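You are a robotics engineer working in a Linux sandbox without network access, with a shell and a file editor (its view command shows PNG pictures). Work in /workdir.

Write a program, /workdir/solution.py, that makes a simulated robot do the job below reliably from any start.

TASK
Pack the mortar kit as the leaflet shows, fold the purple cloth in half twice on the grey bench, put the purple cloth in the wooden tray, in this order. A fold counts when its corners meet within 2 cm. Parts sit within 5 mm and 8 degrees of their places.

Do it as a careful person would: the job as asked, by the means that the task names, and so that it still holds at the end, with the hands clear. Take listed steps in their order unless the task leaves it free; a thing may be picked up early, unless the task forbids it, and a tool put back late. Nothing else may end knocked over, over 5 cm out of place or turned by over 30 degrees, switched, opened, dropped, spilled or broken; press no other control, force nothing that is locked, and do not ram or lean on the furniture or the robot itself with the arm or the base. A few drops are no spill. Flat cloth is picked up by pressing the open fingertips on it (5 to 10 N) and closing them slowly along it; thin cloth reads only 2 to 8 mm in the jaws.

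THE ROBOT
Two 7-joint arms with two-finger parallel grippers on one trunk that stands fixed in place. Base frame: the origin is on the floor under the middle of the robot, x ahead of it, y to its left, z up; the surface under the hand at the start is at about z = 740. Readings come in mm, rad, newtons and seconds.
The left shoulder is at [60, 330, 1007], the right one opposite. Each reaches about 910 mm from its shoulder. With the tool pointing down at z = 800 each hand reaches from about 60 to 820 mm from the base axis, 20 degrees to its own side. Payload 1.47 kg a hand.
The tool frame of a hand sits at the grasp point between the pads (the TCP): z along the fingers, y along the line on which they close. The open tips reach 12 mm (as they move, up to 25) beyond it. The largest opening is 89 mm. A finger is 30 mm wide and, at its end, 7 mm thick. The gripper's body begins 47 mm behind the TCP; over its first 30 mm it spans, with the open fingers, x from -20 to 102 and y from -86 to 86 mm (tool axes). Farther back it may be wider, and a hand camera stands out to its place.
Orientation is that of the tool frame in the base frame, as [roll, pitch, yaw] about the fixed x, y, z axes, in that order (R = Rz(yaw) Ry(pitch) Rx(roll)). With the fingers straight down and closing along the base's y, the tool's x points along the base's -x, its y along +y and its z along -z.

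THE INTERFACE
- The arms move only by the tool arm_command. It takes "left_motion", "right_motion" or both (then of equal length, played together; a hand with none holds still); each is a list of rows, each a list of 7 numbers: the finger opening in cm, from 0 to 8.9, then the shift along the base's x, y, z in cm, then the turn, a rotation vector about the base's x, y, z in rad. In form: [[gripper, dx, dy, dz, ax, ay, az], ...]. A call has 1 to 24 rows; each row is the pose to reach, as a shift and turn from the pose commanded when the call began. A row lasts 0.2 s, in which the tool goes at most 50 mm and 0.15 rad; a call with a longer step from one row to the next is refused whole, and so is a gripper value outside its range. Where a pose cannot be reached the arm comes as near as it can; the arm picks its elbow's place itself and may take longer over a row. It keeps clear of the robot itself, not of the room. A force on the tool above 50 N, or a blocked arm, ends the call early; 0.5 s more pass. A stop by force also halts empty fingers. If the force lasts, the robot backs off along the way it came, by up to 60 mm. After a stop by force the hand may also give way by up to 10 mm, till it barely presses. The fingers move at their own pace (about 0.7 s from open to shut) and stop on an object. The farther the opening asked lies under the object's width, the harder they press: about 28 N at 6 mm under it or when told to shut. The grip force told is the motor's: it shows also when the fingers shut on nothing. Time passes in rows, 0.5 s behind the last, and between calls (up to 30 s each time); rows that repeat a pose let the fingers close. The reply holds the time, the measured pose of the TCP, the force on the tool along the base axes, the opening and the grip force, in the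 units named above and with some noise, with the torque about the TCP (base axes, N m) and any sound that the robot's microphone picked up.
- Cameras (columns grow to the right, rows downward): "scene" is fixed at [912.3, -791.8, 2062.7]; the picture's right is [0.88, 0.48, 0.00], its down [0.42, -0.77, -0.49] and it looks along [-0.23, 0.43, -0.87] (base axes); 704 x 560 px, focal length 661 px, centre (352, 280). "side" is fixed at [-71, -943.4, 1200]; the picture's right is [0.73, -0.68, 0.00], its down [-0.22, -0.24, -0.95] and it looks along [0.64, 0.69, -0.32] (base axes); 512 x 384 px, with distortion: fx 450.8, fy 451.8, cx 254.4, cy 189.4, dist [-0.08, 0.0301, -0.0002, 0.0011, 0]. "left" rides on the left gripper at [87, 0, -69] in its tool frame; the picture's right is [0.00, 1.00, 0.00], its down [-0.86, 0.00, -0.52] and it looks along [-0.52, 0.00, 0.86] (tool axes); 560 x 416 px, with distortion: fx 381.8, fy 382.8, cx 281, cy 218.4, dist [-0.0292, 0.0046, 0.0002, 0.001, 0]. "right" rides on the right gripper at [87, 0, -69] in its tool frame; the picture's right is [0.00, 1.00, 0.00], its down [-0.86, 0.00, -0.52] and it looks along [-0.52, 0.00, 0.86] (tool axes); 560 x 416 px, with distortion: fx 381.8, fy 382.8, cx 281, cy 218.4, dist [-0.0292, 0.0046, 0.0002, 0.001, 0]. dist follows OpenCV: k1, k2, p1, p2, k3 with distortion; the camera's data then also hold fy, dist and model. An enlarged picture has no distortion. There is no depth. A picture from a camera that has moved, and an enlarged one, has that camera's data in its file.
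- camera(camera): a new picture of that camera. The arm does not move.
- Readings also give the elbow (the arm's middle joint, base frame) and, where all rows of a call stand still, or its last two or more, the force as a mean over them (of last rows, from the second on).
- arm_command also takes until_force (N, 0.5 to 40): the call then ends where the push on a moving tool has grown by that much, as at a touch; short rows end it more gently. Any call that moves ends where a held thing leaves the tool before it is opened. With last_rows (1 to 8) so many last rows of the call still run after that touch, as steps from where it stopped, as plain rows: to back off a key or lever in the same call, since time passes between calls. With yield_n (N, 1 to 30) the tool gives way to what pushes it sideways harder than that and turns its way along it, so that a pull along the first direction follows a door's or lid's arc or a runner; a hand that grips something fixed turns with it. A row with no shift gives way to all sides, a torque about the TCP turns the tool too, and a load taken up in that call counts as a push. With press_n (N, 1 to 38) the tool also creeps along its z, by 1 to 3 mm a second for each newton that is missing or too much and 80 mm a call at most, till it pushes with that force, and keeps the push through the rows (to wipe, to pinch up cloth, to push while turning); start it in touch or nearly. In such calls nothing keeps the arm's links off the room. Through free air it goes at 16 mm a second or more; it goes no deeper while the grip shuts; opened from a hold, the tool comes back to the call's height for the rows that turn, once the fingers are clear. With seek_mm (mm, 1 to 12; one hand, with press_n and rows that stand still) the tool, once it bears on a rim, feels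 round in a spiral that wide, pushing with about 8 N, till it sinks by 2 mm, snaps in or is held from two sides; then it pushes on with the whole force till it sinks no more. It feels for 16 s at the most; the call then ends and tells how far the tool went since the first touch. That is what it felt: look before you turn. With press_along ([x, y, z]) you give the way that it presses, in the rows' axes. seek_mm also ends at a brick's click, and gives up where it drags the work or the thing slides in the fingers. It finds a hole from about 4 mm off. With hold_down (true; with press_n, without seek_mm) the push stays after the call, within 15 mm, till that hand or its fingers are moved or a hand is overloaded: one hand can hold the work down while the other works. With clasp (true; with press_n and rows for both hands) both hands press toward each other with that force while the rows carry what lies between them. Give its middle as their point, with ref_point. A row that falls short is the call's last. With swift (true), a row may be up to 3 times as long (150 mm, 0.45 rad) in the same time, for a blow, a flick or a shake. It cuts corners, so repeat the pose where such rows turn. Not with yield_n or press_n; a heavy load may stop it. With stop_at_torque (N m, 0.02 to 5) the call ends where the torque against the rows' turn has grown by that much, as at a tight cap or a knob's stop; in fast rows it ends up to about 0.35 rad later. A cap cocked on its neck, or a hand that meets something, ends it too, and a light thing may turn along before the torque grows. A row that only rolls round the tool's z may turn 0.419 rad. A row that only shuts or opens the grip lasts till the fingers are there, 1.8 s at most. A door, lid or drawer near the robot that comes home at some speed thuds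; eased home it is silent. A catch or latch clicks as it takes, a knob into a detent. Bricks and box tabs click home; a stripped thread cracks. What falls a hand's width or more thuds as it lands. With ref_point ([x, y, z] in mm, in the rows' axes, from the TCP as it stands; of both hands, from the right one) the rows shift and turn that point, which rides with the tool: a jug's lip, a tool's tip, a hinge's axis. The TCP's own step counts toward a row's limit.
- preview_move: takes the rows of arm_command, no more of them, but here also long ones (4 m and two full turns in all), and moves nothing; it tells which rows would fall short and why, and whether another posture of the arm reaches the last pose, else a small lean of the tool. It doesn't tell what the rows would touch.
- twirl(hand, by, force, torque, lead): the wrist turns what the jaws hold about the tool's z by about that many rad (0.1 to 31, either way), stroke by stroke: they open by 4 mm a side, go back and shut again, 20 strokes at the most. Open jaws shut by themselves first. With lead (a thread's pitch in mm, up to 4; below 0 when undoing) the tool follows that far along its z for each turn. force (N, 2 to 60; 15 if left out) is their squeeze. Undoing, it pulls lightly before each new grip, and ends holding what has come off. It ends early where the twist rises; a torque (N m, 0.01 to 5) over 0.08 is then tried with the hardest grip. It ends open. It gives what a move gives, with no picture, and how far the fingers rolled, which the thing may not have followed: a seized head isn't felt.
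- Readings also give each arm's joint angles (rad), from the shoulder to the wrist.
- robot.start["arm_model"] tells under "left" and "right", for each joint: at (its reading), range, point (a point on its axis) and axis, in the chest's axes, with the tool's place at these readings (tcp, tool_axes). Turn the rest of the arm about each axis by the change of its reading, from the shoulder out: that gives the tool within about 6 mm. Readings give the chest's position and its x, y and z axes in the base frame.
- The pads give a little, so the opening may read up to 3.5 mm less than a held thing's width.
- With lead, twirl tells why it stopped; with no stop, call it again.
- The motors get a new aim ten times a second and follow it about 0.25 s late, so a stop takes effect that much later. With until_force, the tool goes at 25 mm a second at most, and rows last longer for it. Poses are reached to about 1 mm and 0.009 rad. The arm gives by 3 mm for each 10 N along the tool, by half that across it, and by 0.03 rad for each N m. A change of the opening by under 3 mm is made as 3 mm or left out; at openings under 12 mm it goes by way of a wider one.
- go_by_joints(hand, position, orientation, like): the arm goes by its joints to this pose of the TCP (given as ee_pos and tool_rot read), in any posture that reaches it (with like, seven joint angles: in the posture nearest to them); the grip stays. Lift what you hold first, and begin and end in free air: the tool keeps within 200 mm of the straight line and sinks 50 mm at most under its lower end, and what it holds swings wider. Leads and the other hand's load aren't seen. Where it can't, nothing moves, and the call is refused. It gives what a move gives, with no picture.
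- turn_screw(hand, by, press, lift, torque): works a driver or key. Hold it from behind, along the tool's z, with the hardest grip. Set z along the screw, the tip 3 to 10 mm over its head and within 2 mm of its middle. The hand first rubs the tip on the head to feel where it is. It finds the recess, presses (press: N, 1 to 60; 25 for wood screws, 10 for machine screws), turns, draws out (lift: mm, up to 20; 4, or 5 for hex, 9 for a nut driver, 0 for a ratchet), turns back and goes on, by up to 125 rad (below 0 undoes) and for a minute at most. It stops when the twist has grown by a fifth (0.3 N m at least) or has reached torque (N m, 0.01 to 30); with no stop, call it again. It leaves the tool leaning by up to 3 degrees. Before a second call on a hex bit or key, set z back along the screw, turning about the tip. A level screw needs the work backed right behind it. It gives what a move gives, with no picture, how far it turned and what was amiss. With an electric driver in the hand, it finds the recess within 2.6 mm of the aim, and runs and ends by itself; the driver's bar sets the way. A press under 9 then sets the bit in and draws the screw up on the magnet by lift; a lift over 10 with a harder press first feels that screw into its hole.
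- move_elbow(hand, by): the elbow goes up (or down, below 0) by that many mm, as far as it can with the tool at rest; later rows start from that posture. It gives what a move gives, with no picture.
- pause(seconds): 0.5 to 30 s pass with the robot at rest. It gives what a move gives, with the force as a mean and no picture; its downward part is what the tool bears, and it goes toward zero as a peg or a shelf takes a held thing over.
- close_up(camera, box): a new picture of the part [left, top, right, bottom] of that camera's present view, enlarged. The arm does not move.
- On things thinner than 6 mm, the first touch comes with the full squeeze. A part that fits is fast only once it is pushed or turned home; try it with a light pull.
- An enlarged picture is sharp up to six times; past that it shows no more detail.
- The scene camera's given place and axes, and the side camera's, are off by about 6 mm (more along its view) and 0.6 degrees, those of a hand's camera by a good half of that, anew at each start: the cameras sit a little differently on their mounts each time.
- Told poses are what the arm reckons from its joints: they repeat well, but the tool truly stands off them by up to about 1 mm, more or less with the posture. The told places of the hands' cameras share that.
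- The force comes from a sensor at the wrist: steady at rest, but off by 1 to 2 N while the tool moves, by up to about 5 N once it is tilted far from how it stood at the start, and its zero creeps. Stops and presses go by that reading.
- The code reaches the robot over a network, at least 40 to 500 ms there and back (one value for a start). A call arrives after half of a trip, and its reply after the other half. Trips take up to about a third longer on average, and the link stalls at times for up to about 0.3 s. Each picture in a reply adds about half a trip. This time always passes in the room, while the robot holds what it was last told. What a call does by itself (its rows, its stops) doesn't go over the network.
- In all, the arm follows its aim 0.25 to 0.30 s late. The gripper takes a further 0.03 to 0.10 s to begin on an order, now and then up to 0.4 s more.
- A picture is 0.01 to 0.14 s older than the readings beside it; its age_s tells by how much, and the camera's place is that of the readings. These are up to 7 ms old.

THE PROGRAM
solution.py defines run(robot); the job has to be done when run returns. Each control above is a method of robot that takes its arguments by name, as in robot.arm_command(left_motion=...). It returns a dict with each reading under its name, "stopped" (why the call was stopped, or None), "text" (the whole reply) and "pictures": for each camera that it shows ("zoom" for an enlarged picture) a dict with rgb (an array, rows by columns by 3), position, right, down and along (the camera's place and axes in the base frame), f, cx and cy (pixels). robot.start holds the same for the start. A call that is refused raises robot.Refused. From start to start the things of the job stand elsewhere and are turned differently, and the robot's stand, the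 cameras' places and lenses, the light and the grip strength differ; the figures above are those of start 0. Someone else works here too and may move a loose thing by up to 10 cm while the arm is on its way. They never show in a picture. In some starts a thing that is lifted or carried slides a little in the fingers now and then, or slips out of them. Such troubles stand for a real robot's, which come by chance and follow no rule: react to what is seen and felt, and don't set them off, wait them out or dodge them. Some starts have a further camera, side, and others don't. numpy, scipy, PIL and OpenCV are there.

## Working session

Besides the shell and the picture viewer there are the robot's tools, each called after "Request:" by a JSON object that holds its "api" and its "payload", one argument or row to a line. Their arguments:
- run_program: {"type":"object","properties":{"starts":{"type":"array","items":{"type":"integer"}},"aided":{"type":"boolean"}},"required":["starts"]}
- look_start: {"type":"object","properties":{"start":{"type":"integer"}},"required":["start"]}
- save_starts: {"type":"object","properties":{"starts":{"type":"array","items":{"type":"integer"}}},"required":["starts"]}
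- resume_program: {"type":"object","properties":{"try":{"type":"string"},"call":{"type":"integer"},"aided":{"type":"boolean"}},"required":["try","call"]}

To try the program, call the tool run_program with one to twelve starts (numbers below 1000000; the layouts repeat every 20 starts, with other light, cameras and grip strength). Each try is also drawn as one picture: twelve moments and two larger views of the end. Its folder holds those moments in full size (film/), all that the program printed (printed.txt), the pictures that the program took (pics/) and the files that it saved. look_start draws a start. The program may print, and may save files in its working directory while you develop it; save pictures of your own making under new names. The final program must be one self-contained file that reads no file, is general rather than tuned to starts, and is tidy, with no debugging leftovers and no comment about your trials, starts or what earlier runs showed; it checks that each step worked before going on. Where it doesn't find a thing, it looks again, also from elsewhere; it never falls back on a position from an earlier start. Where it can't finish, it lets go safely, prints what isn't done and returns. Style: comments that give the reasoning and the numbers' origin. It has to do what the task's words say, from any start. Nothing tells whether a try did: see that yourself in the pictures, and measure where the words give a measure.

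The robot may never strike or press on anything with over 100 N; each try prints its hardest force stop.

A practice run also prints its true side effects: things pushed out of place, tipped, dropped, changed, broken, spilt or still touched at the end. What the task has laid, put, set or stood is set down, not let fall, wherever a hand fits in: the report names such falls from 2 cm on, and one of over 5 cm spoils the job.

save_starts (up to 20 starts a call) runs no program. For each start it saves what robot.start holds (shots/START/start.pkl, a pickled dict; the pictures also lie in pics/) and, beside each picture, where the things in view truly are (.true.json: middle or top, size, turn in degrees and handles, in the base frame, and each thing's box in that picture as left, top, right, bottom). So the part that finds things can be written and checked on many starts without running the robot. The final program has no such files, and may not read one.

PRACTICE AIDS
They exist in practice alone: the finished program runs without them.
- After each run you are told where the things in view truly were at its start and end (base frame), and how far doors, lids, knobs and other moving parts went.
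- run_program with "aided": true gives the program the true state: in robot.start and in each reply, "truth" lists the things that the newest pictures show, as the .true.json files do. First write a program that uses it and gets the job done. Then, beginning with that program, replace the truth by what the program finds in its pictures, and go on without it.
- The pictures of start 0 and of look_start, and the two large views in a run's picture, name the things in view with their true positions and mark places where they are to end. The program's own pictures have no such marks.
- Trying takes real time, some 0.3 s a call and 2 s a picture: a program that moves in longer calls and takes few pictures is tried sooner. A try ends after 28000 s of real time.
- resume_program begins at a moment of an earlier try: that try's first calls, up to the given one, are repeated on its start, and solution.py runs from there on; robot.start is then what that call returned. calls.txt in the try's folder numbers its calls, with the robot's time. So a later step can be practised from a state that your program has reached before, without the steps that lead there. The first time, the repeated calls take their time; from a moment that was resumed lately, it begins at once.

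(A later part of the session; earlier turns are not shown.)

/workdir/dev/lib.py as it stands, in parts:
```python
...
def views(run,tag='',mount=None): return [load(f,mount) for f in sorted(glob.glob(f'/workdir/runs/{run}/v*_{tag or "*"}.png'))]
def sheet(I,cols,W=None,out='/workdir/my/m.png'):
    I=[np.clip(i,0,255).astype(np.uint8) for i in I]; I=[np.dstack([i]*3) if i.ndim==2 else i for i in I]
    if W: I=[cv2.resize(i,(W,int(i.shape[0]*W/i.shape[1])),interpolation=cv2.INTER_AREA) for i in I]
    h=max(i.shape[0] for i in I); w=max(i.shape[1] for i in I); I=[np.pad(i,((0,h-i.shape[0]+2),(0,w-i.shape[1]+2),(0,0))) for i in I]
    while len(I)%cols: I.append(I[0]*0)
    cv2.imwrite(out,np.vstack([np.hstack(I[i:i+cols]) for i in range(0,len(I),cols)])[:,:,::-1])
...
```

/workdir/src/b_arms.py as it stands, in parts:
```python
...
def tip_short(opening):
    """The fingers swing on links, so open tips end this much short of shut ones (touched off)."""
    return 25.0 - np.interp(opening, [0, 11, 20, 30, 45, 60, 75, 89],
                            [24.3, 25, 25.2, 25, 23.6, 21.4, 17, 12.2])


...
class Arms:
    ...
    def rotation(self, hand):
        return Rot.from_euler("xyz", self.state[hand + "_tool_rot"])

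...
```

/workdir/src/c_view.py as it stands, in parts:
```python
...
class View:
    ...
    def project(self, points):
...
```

```bash
cd /workdir; ls; for f in src/*.py dev/*.py; do echo "=== $f"; cat $f; done
```

```text
dev
exp
my
pics
queue.txt
runs
shots
solution.py
src
start0
=== src/a_head.py
"""Pack the mortar kit, fold the purple cloth twice and lay it in the wooden tray.

Lengths are in mm and angles in degrees, in the base frame, unless a name says otherwise.
Everything is found with the two hand cameras, which first calibrate themselves on the
bench.  The left hand packs the kit; both hands fold and carry the cloth.
"""
import cv2
import numpy as np
from scipy import ndimage, optimize
from scipy.spatial.transform import Rotation as Rot

BENCH = 740.0                       # height of the bench top, from the robot's description
UP = np.array([0.0, 0.0, 1.0])
SHOULDER = {"left": np.array([60.0, 330.0, 1007.0]), "right": np.array([60.0, -330.0, 1007.0])}


class GiveUp(Exception):
    """A step cannot be finished; the text says why."""


def unit(v):
    return np.asarray(v, float) / max(np.linalg.norm(v), 1e-9)


def heading(angle):
    """The level unit vector at this azimuth."""
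    return np.array([np.cos(np.radians(angle)), np.sin(np.radians(angle)), 0.0])


def azimuth(v):
    return float(np.degrees(np.arctan2(v[1], v[0])))


def wrap(angle, about=0.0, period=360.0):
    """The equivalent of an angle that is nearest to `about`."""
    return about + (angle - about + period / 2) % period - period / 2


def spin(angle):
    return Rot.from_euler("z", angle, degrees=True)


def at_height(p, z):
    return np.array([p[0], p[1], z], float)


=== src/b_arms.py
# ---------------------------------------------------------------------------- arms
# A hand's pose is seven numbers: the place of the shut fingertips (x, y, z), the azimuth of
# the gripper's camera side, the lean (by how many degrees the fingers point toward +x and
# toward +y) and the opening.

TIP = np.array([0.0, 0.0, 25.0])    # the shut fingertips lie this far beyond the TCP
REACH = 690.0                       # level reach from the shoulder, 30 short of a straight elbow
WRIST_RANGE = 166.0                 # the last joint turns +-175 degrees; keep a margin


def tip_short(opening):
    """The fingers swing on links, so open tips end this much short of shut ones (touched off)."""
    return 25.0 - np.interp(opening, [0, 11, 20, 30, 45, 60, 75, 89],
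                            [24.3, 25, 25.2, 25, 23.6, 21.4, 17, 12.2])


def tool_rotation(yaw, lean_x=0.0, lean_y=0.0):
    down = Rot.from_euler("x", 180, degrees=True)
    return Rot.from_rotvec([lean_y, -lean_x, 0], degrees=True) * spin(yaw) * down


def pose(p, yaw, opening, lean=(0.0, 0.0)):
    return np.r_[p, yaw, lean[:2], opening].astype(float)


def bearing(hand, p):
    return azimuth(np.asarray(p)[:2] - SHOULDER[hand][:2])


def in_reach(hand, p):
    """The point itself, or the nearest one that the hand reaches pointing down."""
    d = np.asarray(p, float)[:2] - SHOULDER[hand][:2]
    return at_height(SHOULDER[hand][:2] + unit(d) * np.clip(np.linalg.norm(d), 190, REACH), p[2])


def between(a, b, step=45.0, rows=1):
    """Rows from pose a (left out) to pose b, within a row's limits of 50 mm and 0.15 rad."""
    turn = np.linalg.norm(b[3:6] - a[3:6])
    way = np.linalg.norm(b[:3] - a[:3]) + np.radians(np.linalg.norm(b[4:6] - a[4:6])) * TIP[2]
    return list(np.linspace(a, b, max(rows, int(way / step) + 1, int(turn / 7.5) + 1) + 1)[1:])


class Arms:
    """Moves the hands by absolute poses and keeps the latest readings."""

    def __init__(self, robot):
        self.robot = robot
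        self.state = robot.start
        self.mount = {hand: np.zeros(6) for hand in SHOULDER}   # camera corrections
        self.opening = {hand: 89.0 for hand in SHOULDER}        # as last ordered
        self.aim = {hand: None for hand in SHOULDER}            # ordered pose, where it is known

    def rotation(self, hand):
        return Rot.from_euler("xyz", self.state[hand + "_tool_rot"])

    def tip(self, hand):
        return np.array(self.state[hand + "_ee_pos"]) + self.rotation(hand).apply(TIP)

    def width(self, hand):
        return float(self.state[hand + "_gripper_width"])

    def measured(self, hand):
        fingers = self.rotation(hand).apply(UP)
        lean = unit(fingers[:2]) * np.degrees(np.arccos(np.clip(-fingers[2], -1, 1)))
        upright = Rot.from_rotvec([lean[1], -lean[0], 0], degrees=True).inv() * self.rotation(hand)
        # The last joint tells which of the yaw's equivalents the wrist is really at.
        roll = np.degrees(self.state[hand + "_joint angles"][6]) * (1 if hand == "left" else -1)
        yaw = wrap(azimuth(upright.apply([1, 0, 0])), roll + bearing(hand, self.tip(hand)))
        return pose(self.tip(hand), yaw, self.opening[hand], lean)

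    def now(self, hand):
        """The pose that the next rows start from."""
        return self.measured(hand) if self.aim[hand] is None else self.aim[hand].copy()

    def play(self, paths, **options):
        """Run rows of poses (hand -> rows).  Returns why the arm stopped early, or None."""
        count = max(len(rows) for rows in paths.values())
        for first in range(0, count, 24):
            motion, last = {}, {}
            for hand, rows in paths.items():
                start = self.now(hand)
                turn0 = tool_rotation(*start[3:6])
                motion[hand + "_motion"] = []
                for i in range(first, min(first + 24, count)):
                    last[hand] = np.array(rows[min(i, len(rows) - 1)], float)
                    turn = tool_rotation(*last[hand][3:6])
                    shift = last[hand][:3] - turn.apply(TIP) - start[:3] + turn0.apply(TIP)
                    motion[hand + "_motion"].append([float(np.clip(last[hand][6] / 10, 0, 8.9)),
                                                     *(shift / 10), *(turn * turn0.inv()).as_rotvec()])
            self.state = self.robot.arm_command(**motion, **options)
            why = self.state["stopped"]
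            for hand, row in last.items():
                self.opening[hand] = row[6]
                miss = np.linalg.norm(self.tip(hand) - row[:3])
                # After a stop or a press the robot has chosen its own aim: go by the readings.
                self.aim[hand] = None if why or options or miss > 12 else row
                if miss > 12 and not why and not options:
                    why = "fell short"
            if why:
                return why
        return None

    def target(self, hand, to=None, by=(0, 0, 0), yaw=None, lean=None, opening=None):
        """The present pose with some of its parts replaced."""
        a = self.now(hand)
        return pose((a[:3] if to is None else to) + np.asarray(by, float), a[3] if yaw is None else yaw,
                    a[6] if opening is None else opening, a[4:6] if lean is None else lean)

    def go(self, goals, step=45.0, rows=1, **options):
        """Move the hands (hand -> pose) in straight lines, together."""
        rows = max(len(between(self.now(h), goal, step, rows)) for h, goal in goals.items())
        return self.play({h: between(self.now(h), goal, step, rows) for h, goal in goals.items()}, **options)

    def move(self, hand, step=45.0, rows=1, **parts):
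        return self.go({hand: self.target(hand, **parts)}, step, rows)

    def through(self, hand, goals, step=45.0):
        """Move one hand through several poses in as few calls as possible."""
        stations = [self.now(hand)] + list(goals)
        return self.play({hand: [row for a, b in zip(stations, stations[1:]) for row in between(a, b, step)]})

    def touch(self, hand, depth=20.0, force=3.0):
        """Lower the hand slowly till it meets something.  Returns whether it did."""
        return bool(self.go({hand: self.target(hand, by=-UP * depth)}, step=2.0, until_force=force))

    def settle(self, hand, p, yaw):
        """Go to an upright pose with the elbow above the line from shoulder to wrist.

        The arm picks its own elbow during rows and can wander to a joint's limit.  This plane
        posture is far from all of them.  The link lengths are those of the arm model.
        """
        side = 1 if hand == "left" else -1
        d = np.asarray(p) + TIP - SHOULDER[hand]
        out, up = np.hypot(d[0], d[1]) - 76.0, d[2] + 247.0
        span, upper, fore = np.hypot(out, up), 297.7, 351.2
        j2 = np.pi / 2 - np.arctan2(up, out) - 0.177 - np.arccos(
            np.clip((upper ** 2 + span ** 2 - fore ** 2) / (2 * upper * span), -1, 1))
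        j4 = 3.541 - np.arccos(np.clip((upper ** 2 + fore ** 2 - span ** 2) / (2 * upper * fore), -1, 1))
        swing = np.radians(bearing(hand, p))
        like = [-side * swing, j2, 0.0, j4, 0.0, np.pi - j2 - j4, side * (np.radians(yaw) - swing)]
        self.state = self.robot.go_by_joints(
            hand=hand, position=[float(v) for v in p + TIP], like=[float(v) for v in like],
            orientation=[float(v) for v in tool_rotation(yaw).as_euler("xyz")])
        self.aim[hand] = None

    def look(self, hand):
        picture = self.robot.camera(camera=hand)["pictures"][hand]
        return View(picture, self.mount[hand], self.tip(hand), self.rotation(hand), self.width(hand))


=== src/c_view.py
# ---------------------------------------------------------------------------- pictures

class View:
    """A hand camera's picture with its geometry."""

    def __init__(self, picture, mount, tip, rotation, width):
        self.rgb = np.asarray(picture["rgb"]).astype(np.float32)
        self.told_place = np.array(picture["position"], float)
        self.told_axes = np.column_stack([picture["right"], picture["down"], picture["along"]])
        self.focal = np.array([picture["f"], picture.get("fy", picture["f"])], float)
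        self.centre = np.array([picture["cx"], picture["cy"]], float)
        self.lens = np.array(picture.get("dist", np.zeros(5)), float)
        self.tip, self.rotation, self.width = tip, rotation, width
        self.remount(mount)

    def remount(self, mount):
        """Correct the told camera by a shift (mm) and a turn (rad) in its own axes."""
        self.place = self.told_place + self.told_axes @ mount[:3]
        self.axes = self.told_axes @ Rot.from_rotvec(mount[3:]).as_matrix()

    def project(self, points):
        c = (np.asarray(points, float) - self.place) @ self.axes
        # Clipping keeps points far outside the view from folding back in through the lens terms.
        x, y = np.moveaxis(np.clip(c[..., :2] / np.maximum(c[..., 2:], 1.0), -1.6, 1.6), -1, 0)
        k1, k2, p1, p2, k3 = self.lens
        r2 = x * x + y * y
        radial = 1 + r2 * (k1 + r2 * (k2 + r2 * k3))
        bent = np.stack([x * radial + 2 * p1 * x * y + p2 * (r2 + 2 * x * x),
                         y * radial + p1 * (r2 + 2 * y * y) + 2 * p2 * x * y], -1)
        return bent * self.focal + self.centre

    def lift(self, pixels, z):
        """The points at height z that these pixels show."""
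        matrix = np.array([[self.focal[0], 0, self.centre[0]], [0, self.focal[1], self.centre[1]], [0, 0, 1]])
        flat = cv2.undistortPoints(np.asarray(pixels, float).reshape(-1, 1, 2), matrix, self.lens)[:, 0]
        rays = np.c_[flat, np.ones(len(flat))] @ self.axes.T
        return self.place + rays * ((z - self.place[2]) / rays[:, 2])[:, None]


=== dev/c1.py
def run(robot):
    g=Arms(robot); TRUTH.update({t['name']:t for t in robot.start['truth']}); h='left'
    g.settle('right',np.array([400,-400,1000.]),0); g.settle('left',np.array([520,400,1000.]),0); g.look(h,'s')
    for p,y in (((420,200,980),-90),((520,0,1000),0),((420,100,980),90),((380,50,900),140),((500,50,880),-130)):
        g.move(h,to=np.array(p,float),yaw=y); g.look(h,'s')
    B=np.array(TRUTH['kit board']['centre'])
    for d,y in (((-10,-10,150),-90),((-30,0,150),0),((-10,10,150),90),((-60,0,120),150),((55,60,90),-90),((55,-30,90),-90),((0,0,90),-90),((-55,0,90),-90),((50,50,90),0)):
        g.move(h,to=B+d,yaw=y); g.look(h,'b')
    g.move(h,by=[0,0,80])
    for n,z in (('brass mortar',45),('cup sieve',28),('knobbed cover',29),('brass pestle',22),('small brush',14),('powder scoop',17)):
        t=TRUTH[n]; c=at_height(t['centre'],740+z+50); y0=wrap(t['yaw'],bearing(h,c),180)
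        for y in (y0,wrap(y0+90,bearing(h,c),180)):
            g.move(h,to=c-heading(y)*15,yaw=y); g.look(h,n.split()[1])
        g.move(h,by=[0,0,40])
    for w in (0,10,20,30,45,60,75): g.move(h,to=np.array([420,-50,860.]),yaw=0,opening=w,rows=4); g.look(h,'f')
=== dev/hooks.py
# ---- development hooks (never in the final program)
import pickle,time
def log(*a):
    with open('log.txt','a') as f: print(*[np.round(x,1).tolist() if isinstance(x,np.ndarray) else round(x,2) if isinstance(x,float) else x for x in a],file=f)
SHOTS=[0]; TRUTH={}
def look_saved(self,hand,tag=''):
    r=self.robot.camera(camera=hand); p=r['pictures'][hand]; T={t['name']:t for t in r.get('truth',[])}; TRUTH.update(T)
    import inspect; tag=tag or inspect.stack()[1].function
    name=f'v{SHOTS[0]:03d}_{tag}'; SHOTS[0]+=1
    cv2.imwrite(name+'.png',np.asarray(p['rgb'])[:,:,::-1])
    pickle.dump(dict(pic={k:v for k,v in p.items() if k!='rgb'},hand=hand,mount=self.mount[hand],tip=self.tip(hand),rot=self.rotation(hand).as_quat(),width=self.width(hand),truth=T,t=self.state['t']),open(name+'.pkl','wb'))
    v=View(p,self.mount[hand],self.tip(hand),self.rotation(hand),self.width(hand)); v.name=name; return v
Arms.look=look_saved
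_play=Arms.play
def play_logged(self,paths,**o):
    why=_play(self,paths,**o)
    if why and 'as much as was asked' not in why: log('STOP',self.state['t'],why[:100],*[(h,self.tip(h).round().tolist(),np.round(paths[h][-1][:4]).tolist(),np.round(self.state[h+'_joint angles'],1).tolist()) for h in paths])
    return why
Arms.play=play_logged
=== dev/lib.py
import glob,pickle,os,sys
for f in sorted(glob.glob('/workdir/src/*.py')): exec(compile(open(f).read(),f,'exec'))
def load(f,mount=None):
    d=pickle.load(open(f[:-4]+'.pkl','rb')); p=dict(d['pic'],rgb=cv2.imread(f[:-4]+'.png')[:,:,::-1])
    v=View(p,d['mount'] if mount is None else mount,d['tip'],Rot.from_quat(d['rot']),d['width']); v.truth=d['truth']; v.name=os.path.basename(f)[:-4]; v.hand=d['hand']; return v
def views(run,tag='',mount=None): return [load(f,mount) for f in sorted(glob.glob(f'/workdir/runs/{run}/v*_{tag or "*"}.png'))]
def sheet(I,cols,W=None,out='/workdir/my/m.png'):
    I=[np.clip(i,0,255).astype(np.uint8) for i in I]; I=[np.dstack([i]*3) if i.ndim==2 else i for i in I]
    if W: I=[cv2.resize(i,(W,int(i.shape[0]*W/i.shape[1])),interpolation=cv2.INTER_AREA) for i in I]
    h=max(i.shape[0] for i in I); w=max(i.shape[1] for i in I); I=[np.pad(i,((0,h-i.shape[0]+2),(0,w-i.shape[1]+2),(0,0))) for i in I]
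    while len(I)%cols: I.append(I[0]*0)
    cv2.imwrite(out,np.vstack([np.hstack(I[i:i+cols]) for i in range(0,len(I),cols)])[:,:,::-1])
np.set_printoptions(precision=2,suppress=True,linewidth=150)
```

```bash
cd /workdir; ls runs/029_start21 | head -100; cat runs/029_start21/log.txt | head -60
```

```text
calls.txt
film
film.png
pics
printed.txt
solution.py
v000_s.pkl
v000_s.png
v001_s.pkl
v001_s.png
v002_s.pkl
v002_s.png
v003_s.pkl
v003_s.png
v004_s.pkl
v004_s.png
v005_s.pkl
v005_s.png
v006_b.pkl
v006_b.png
v007_b.pkl
v007_b.png
v008_b.pkl
v008_b.png
v009_b.pkl
v009_b.png
v010_b.pkl
v010_b.png
v011_b.pkl
v011_b.png
v012_b.pkl
v012_b.png
v013_b.pkl
v013_b.png
v014_b.pkl
v014_b.png
v015_mortar.pkl
v015_mortar.png
v016_mortar.pkl
v016_mortar.png
v017_sieve.pkl
v017_sieve.png
v018_sieve.pkl
v018_sieve.png
v019_cover.pkl
v019_cover.png
v020_cover.pkl
v020_cover.png
v021_pestle.pkl
v021_pestle.png
v022_pestle.pkl
v022_pestle.png
v023_brush.pkl
v023_brush.png
v024_brush.pkl
v024_brush.png
v025_scoop.pkl
v025_scoop.png
v026_scoop.pkl
v026_scoop.png
v027_f.pkl
v027_f.png
v028_f.pkl
v028_f.png
v029_f.pkl
v029_f.png
v030_f.pkl
v030_f.png
v031_f.pkl
v031_f.png
v032_f.pkl
v032_f.png
v033_f.pkl
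v033_f.pngcat: runs/029_start21/log.txt: No such file or directory
```

```bash
cd /workdir; cat > /tmp/a.py <<'E'
exec(open('/workdir/dev/lib.py').read())
V=views('029_start21','s')
sheet([v.rgb for v in V],3)
E
python3 /tmp/a.py
```

```text
(no output)
```

View /workdir/my/m.png

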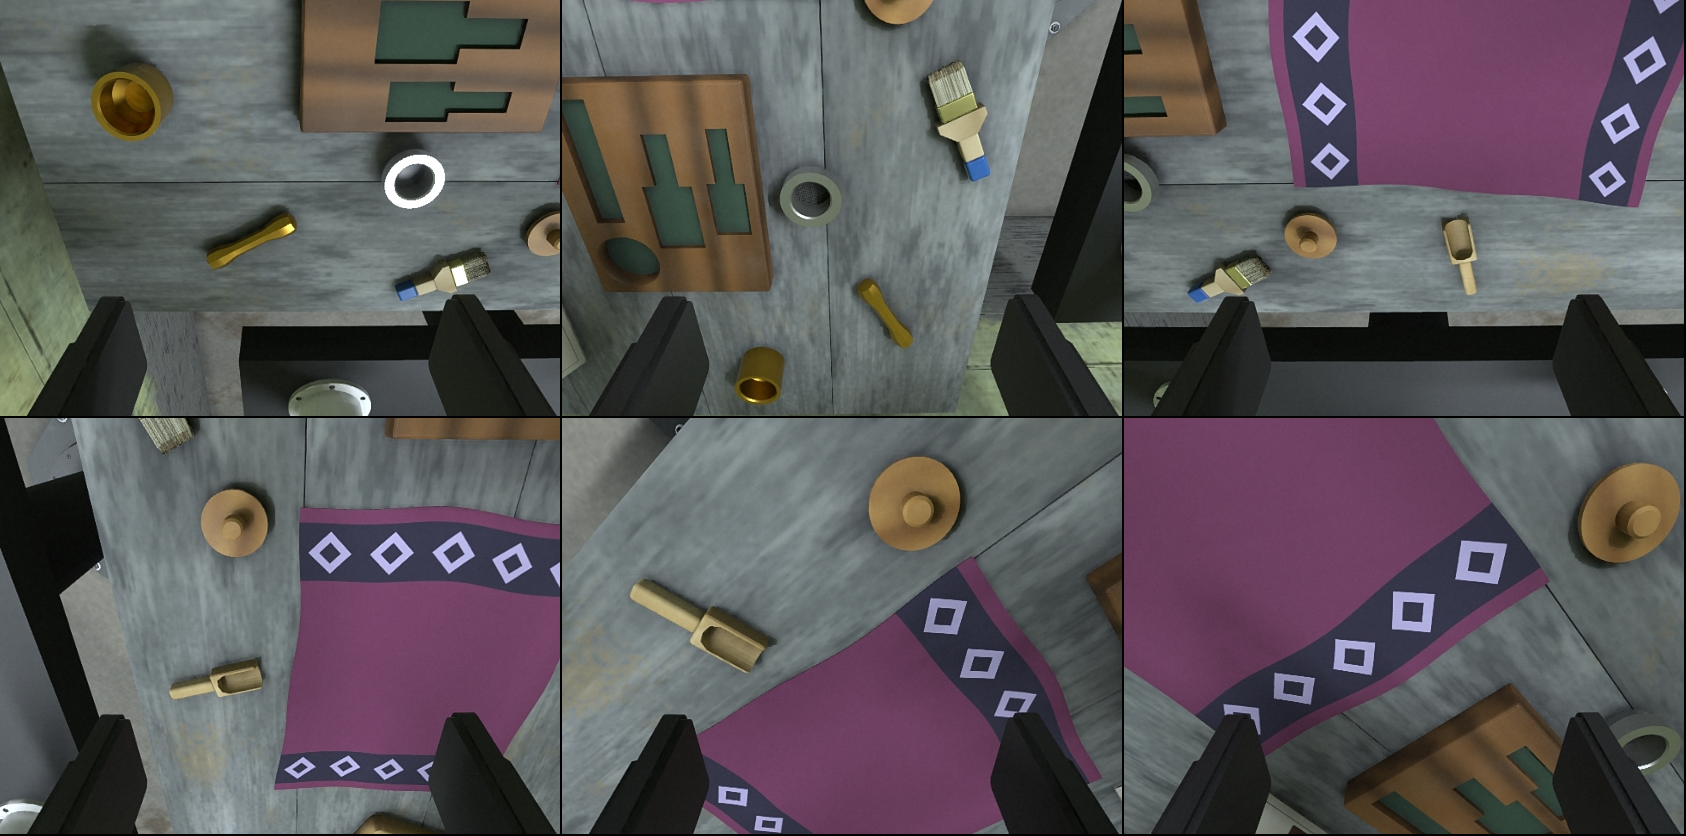

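```bash
cd /workdir; cat > /tmp/a.py <<'E'
exec(open('/workdir/dev/lib.py').read())
V=views('029_start21','b')
sheet([v.rgb for v in V],3)
V=views('029_start21')[15:27]
sheet([v.rgb for v in V],4,420,out='/workdir/my/m2.png')
E
python3 /tmp/a.py
```

```text
(no output)
```

View /workdir/my/m.png

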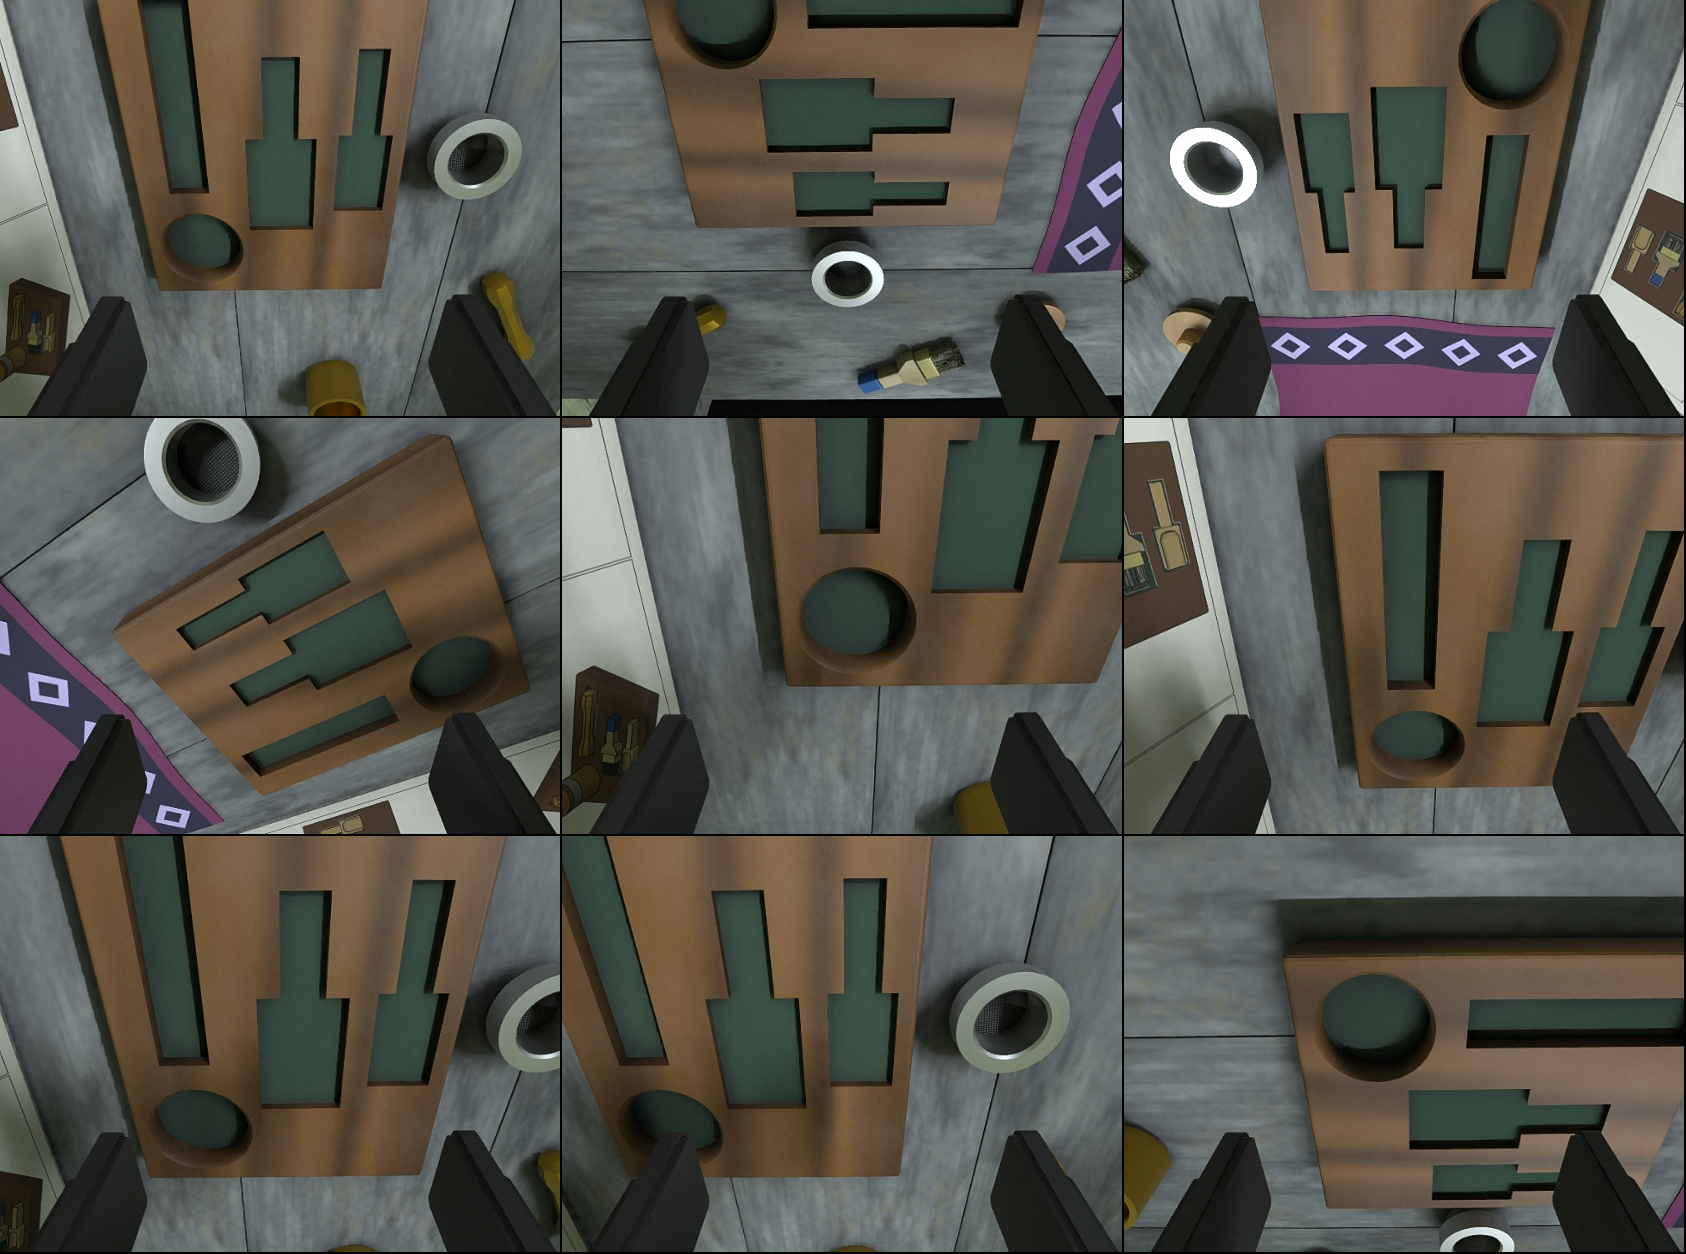

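View /workdir/my/m2.png

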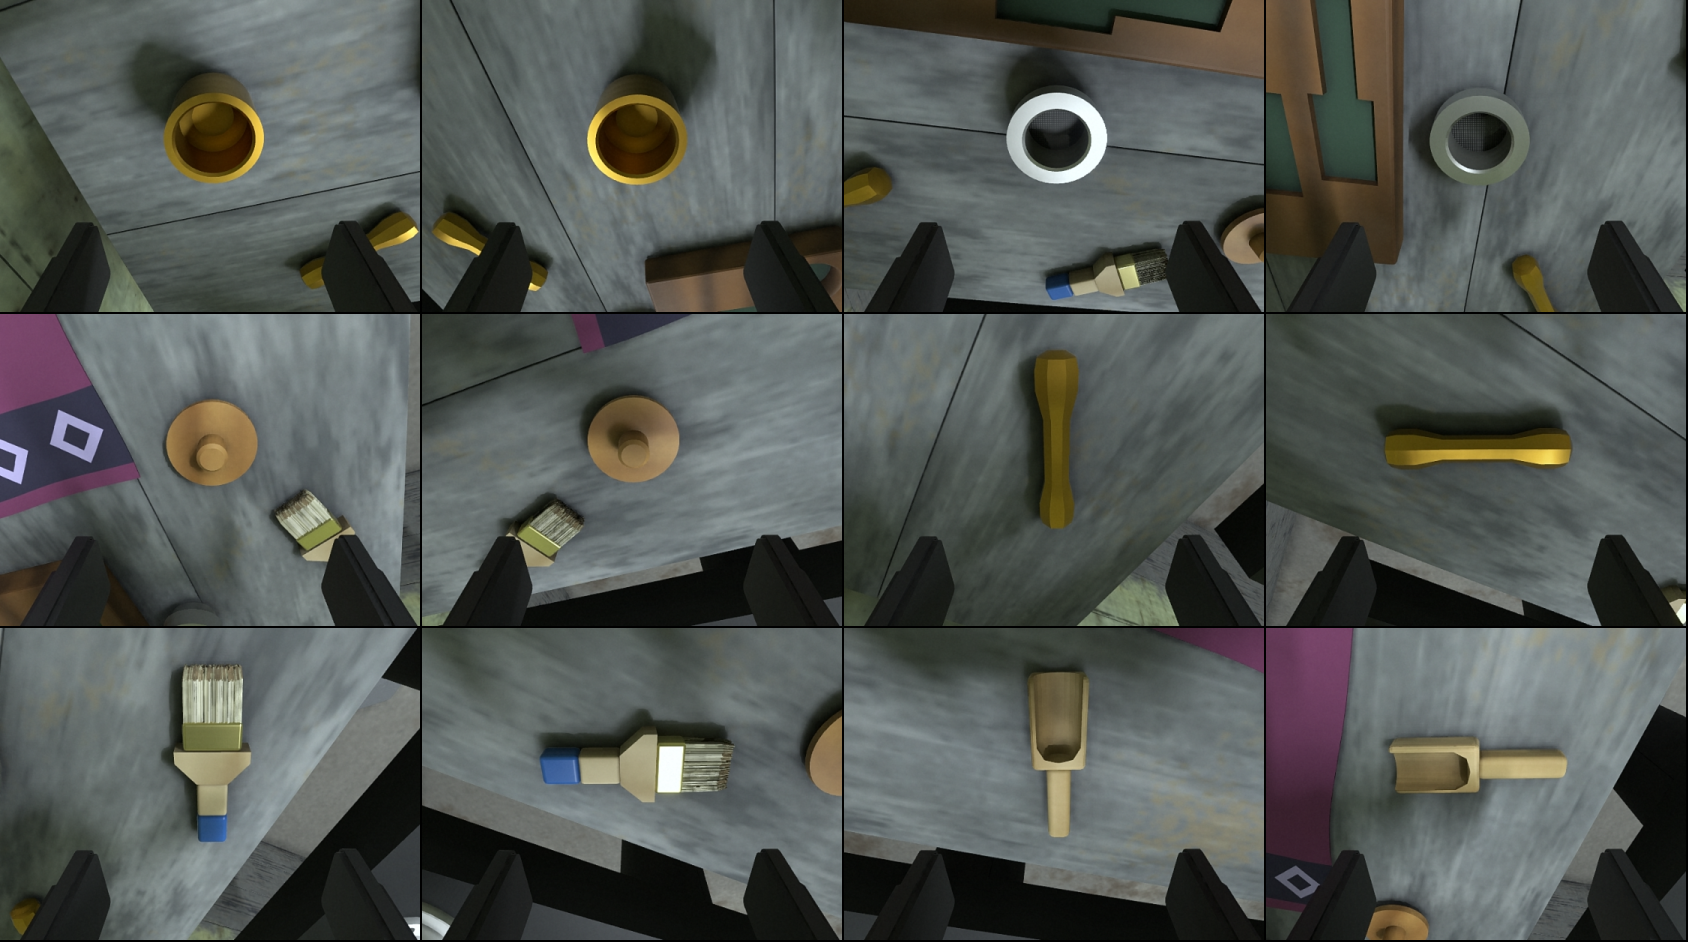

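```bash
cd /workdir; cat > /tmp/a.py <<'E'
exec(open('/workdir/dev/lib.py').read())
V=views('029_start21','f')+views('029_start21','s')[:1]
I=[]
for v in V:
    im=np.clip(v.rgb*2,0,255).astype(np.uint8).copy()
    for s in (-1,1):
        w=v.width/2
        P=np.array([[x,s*y,z-tip_short(v.width)] for x,y,z in [(15,w,0),(-15,w,0),(15,w+7,0),(-15,w+7,0),(15,w,-60),(-15,w,-60),(15,w+20,-35),(-15,w+20,-35),(15,w+25,-60)]])
        px=v.project(v.tip+v.rotation.apply(P))
        cv2.polylines(im,[cv2.convexHull(px.astype(np.int32))],True,(255,0,0))
    I.append(im[200:])
sheet(I,3)
E
python3 /tmp/a.py
```

```text
(no output)
```

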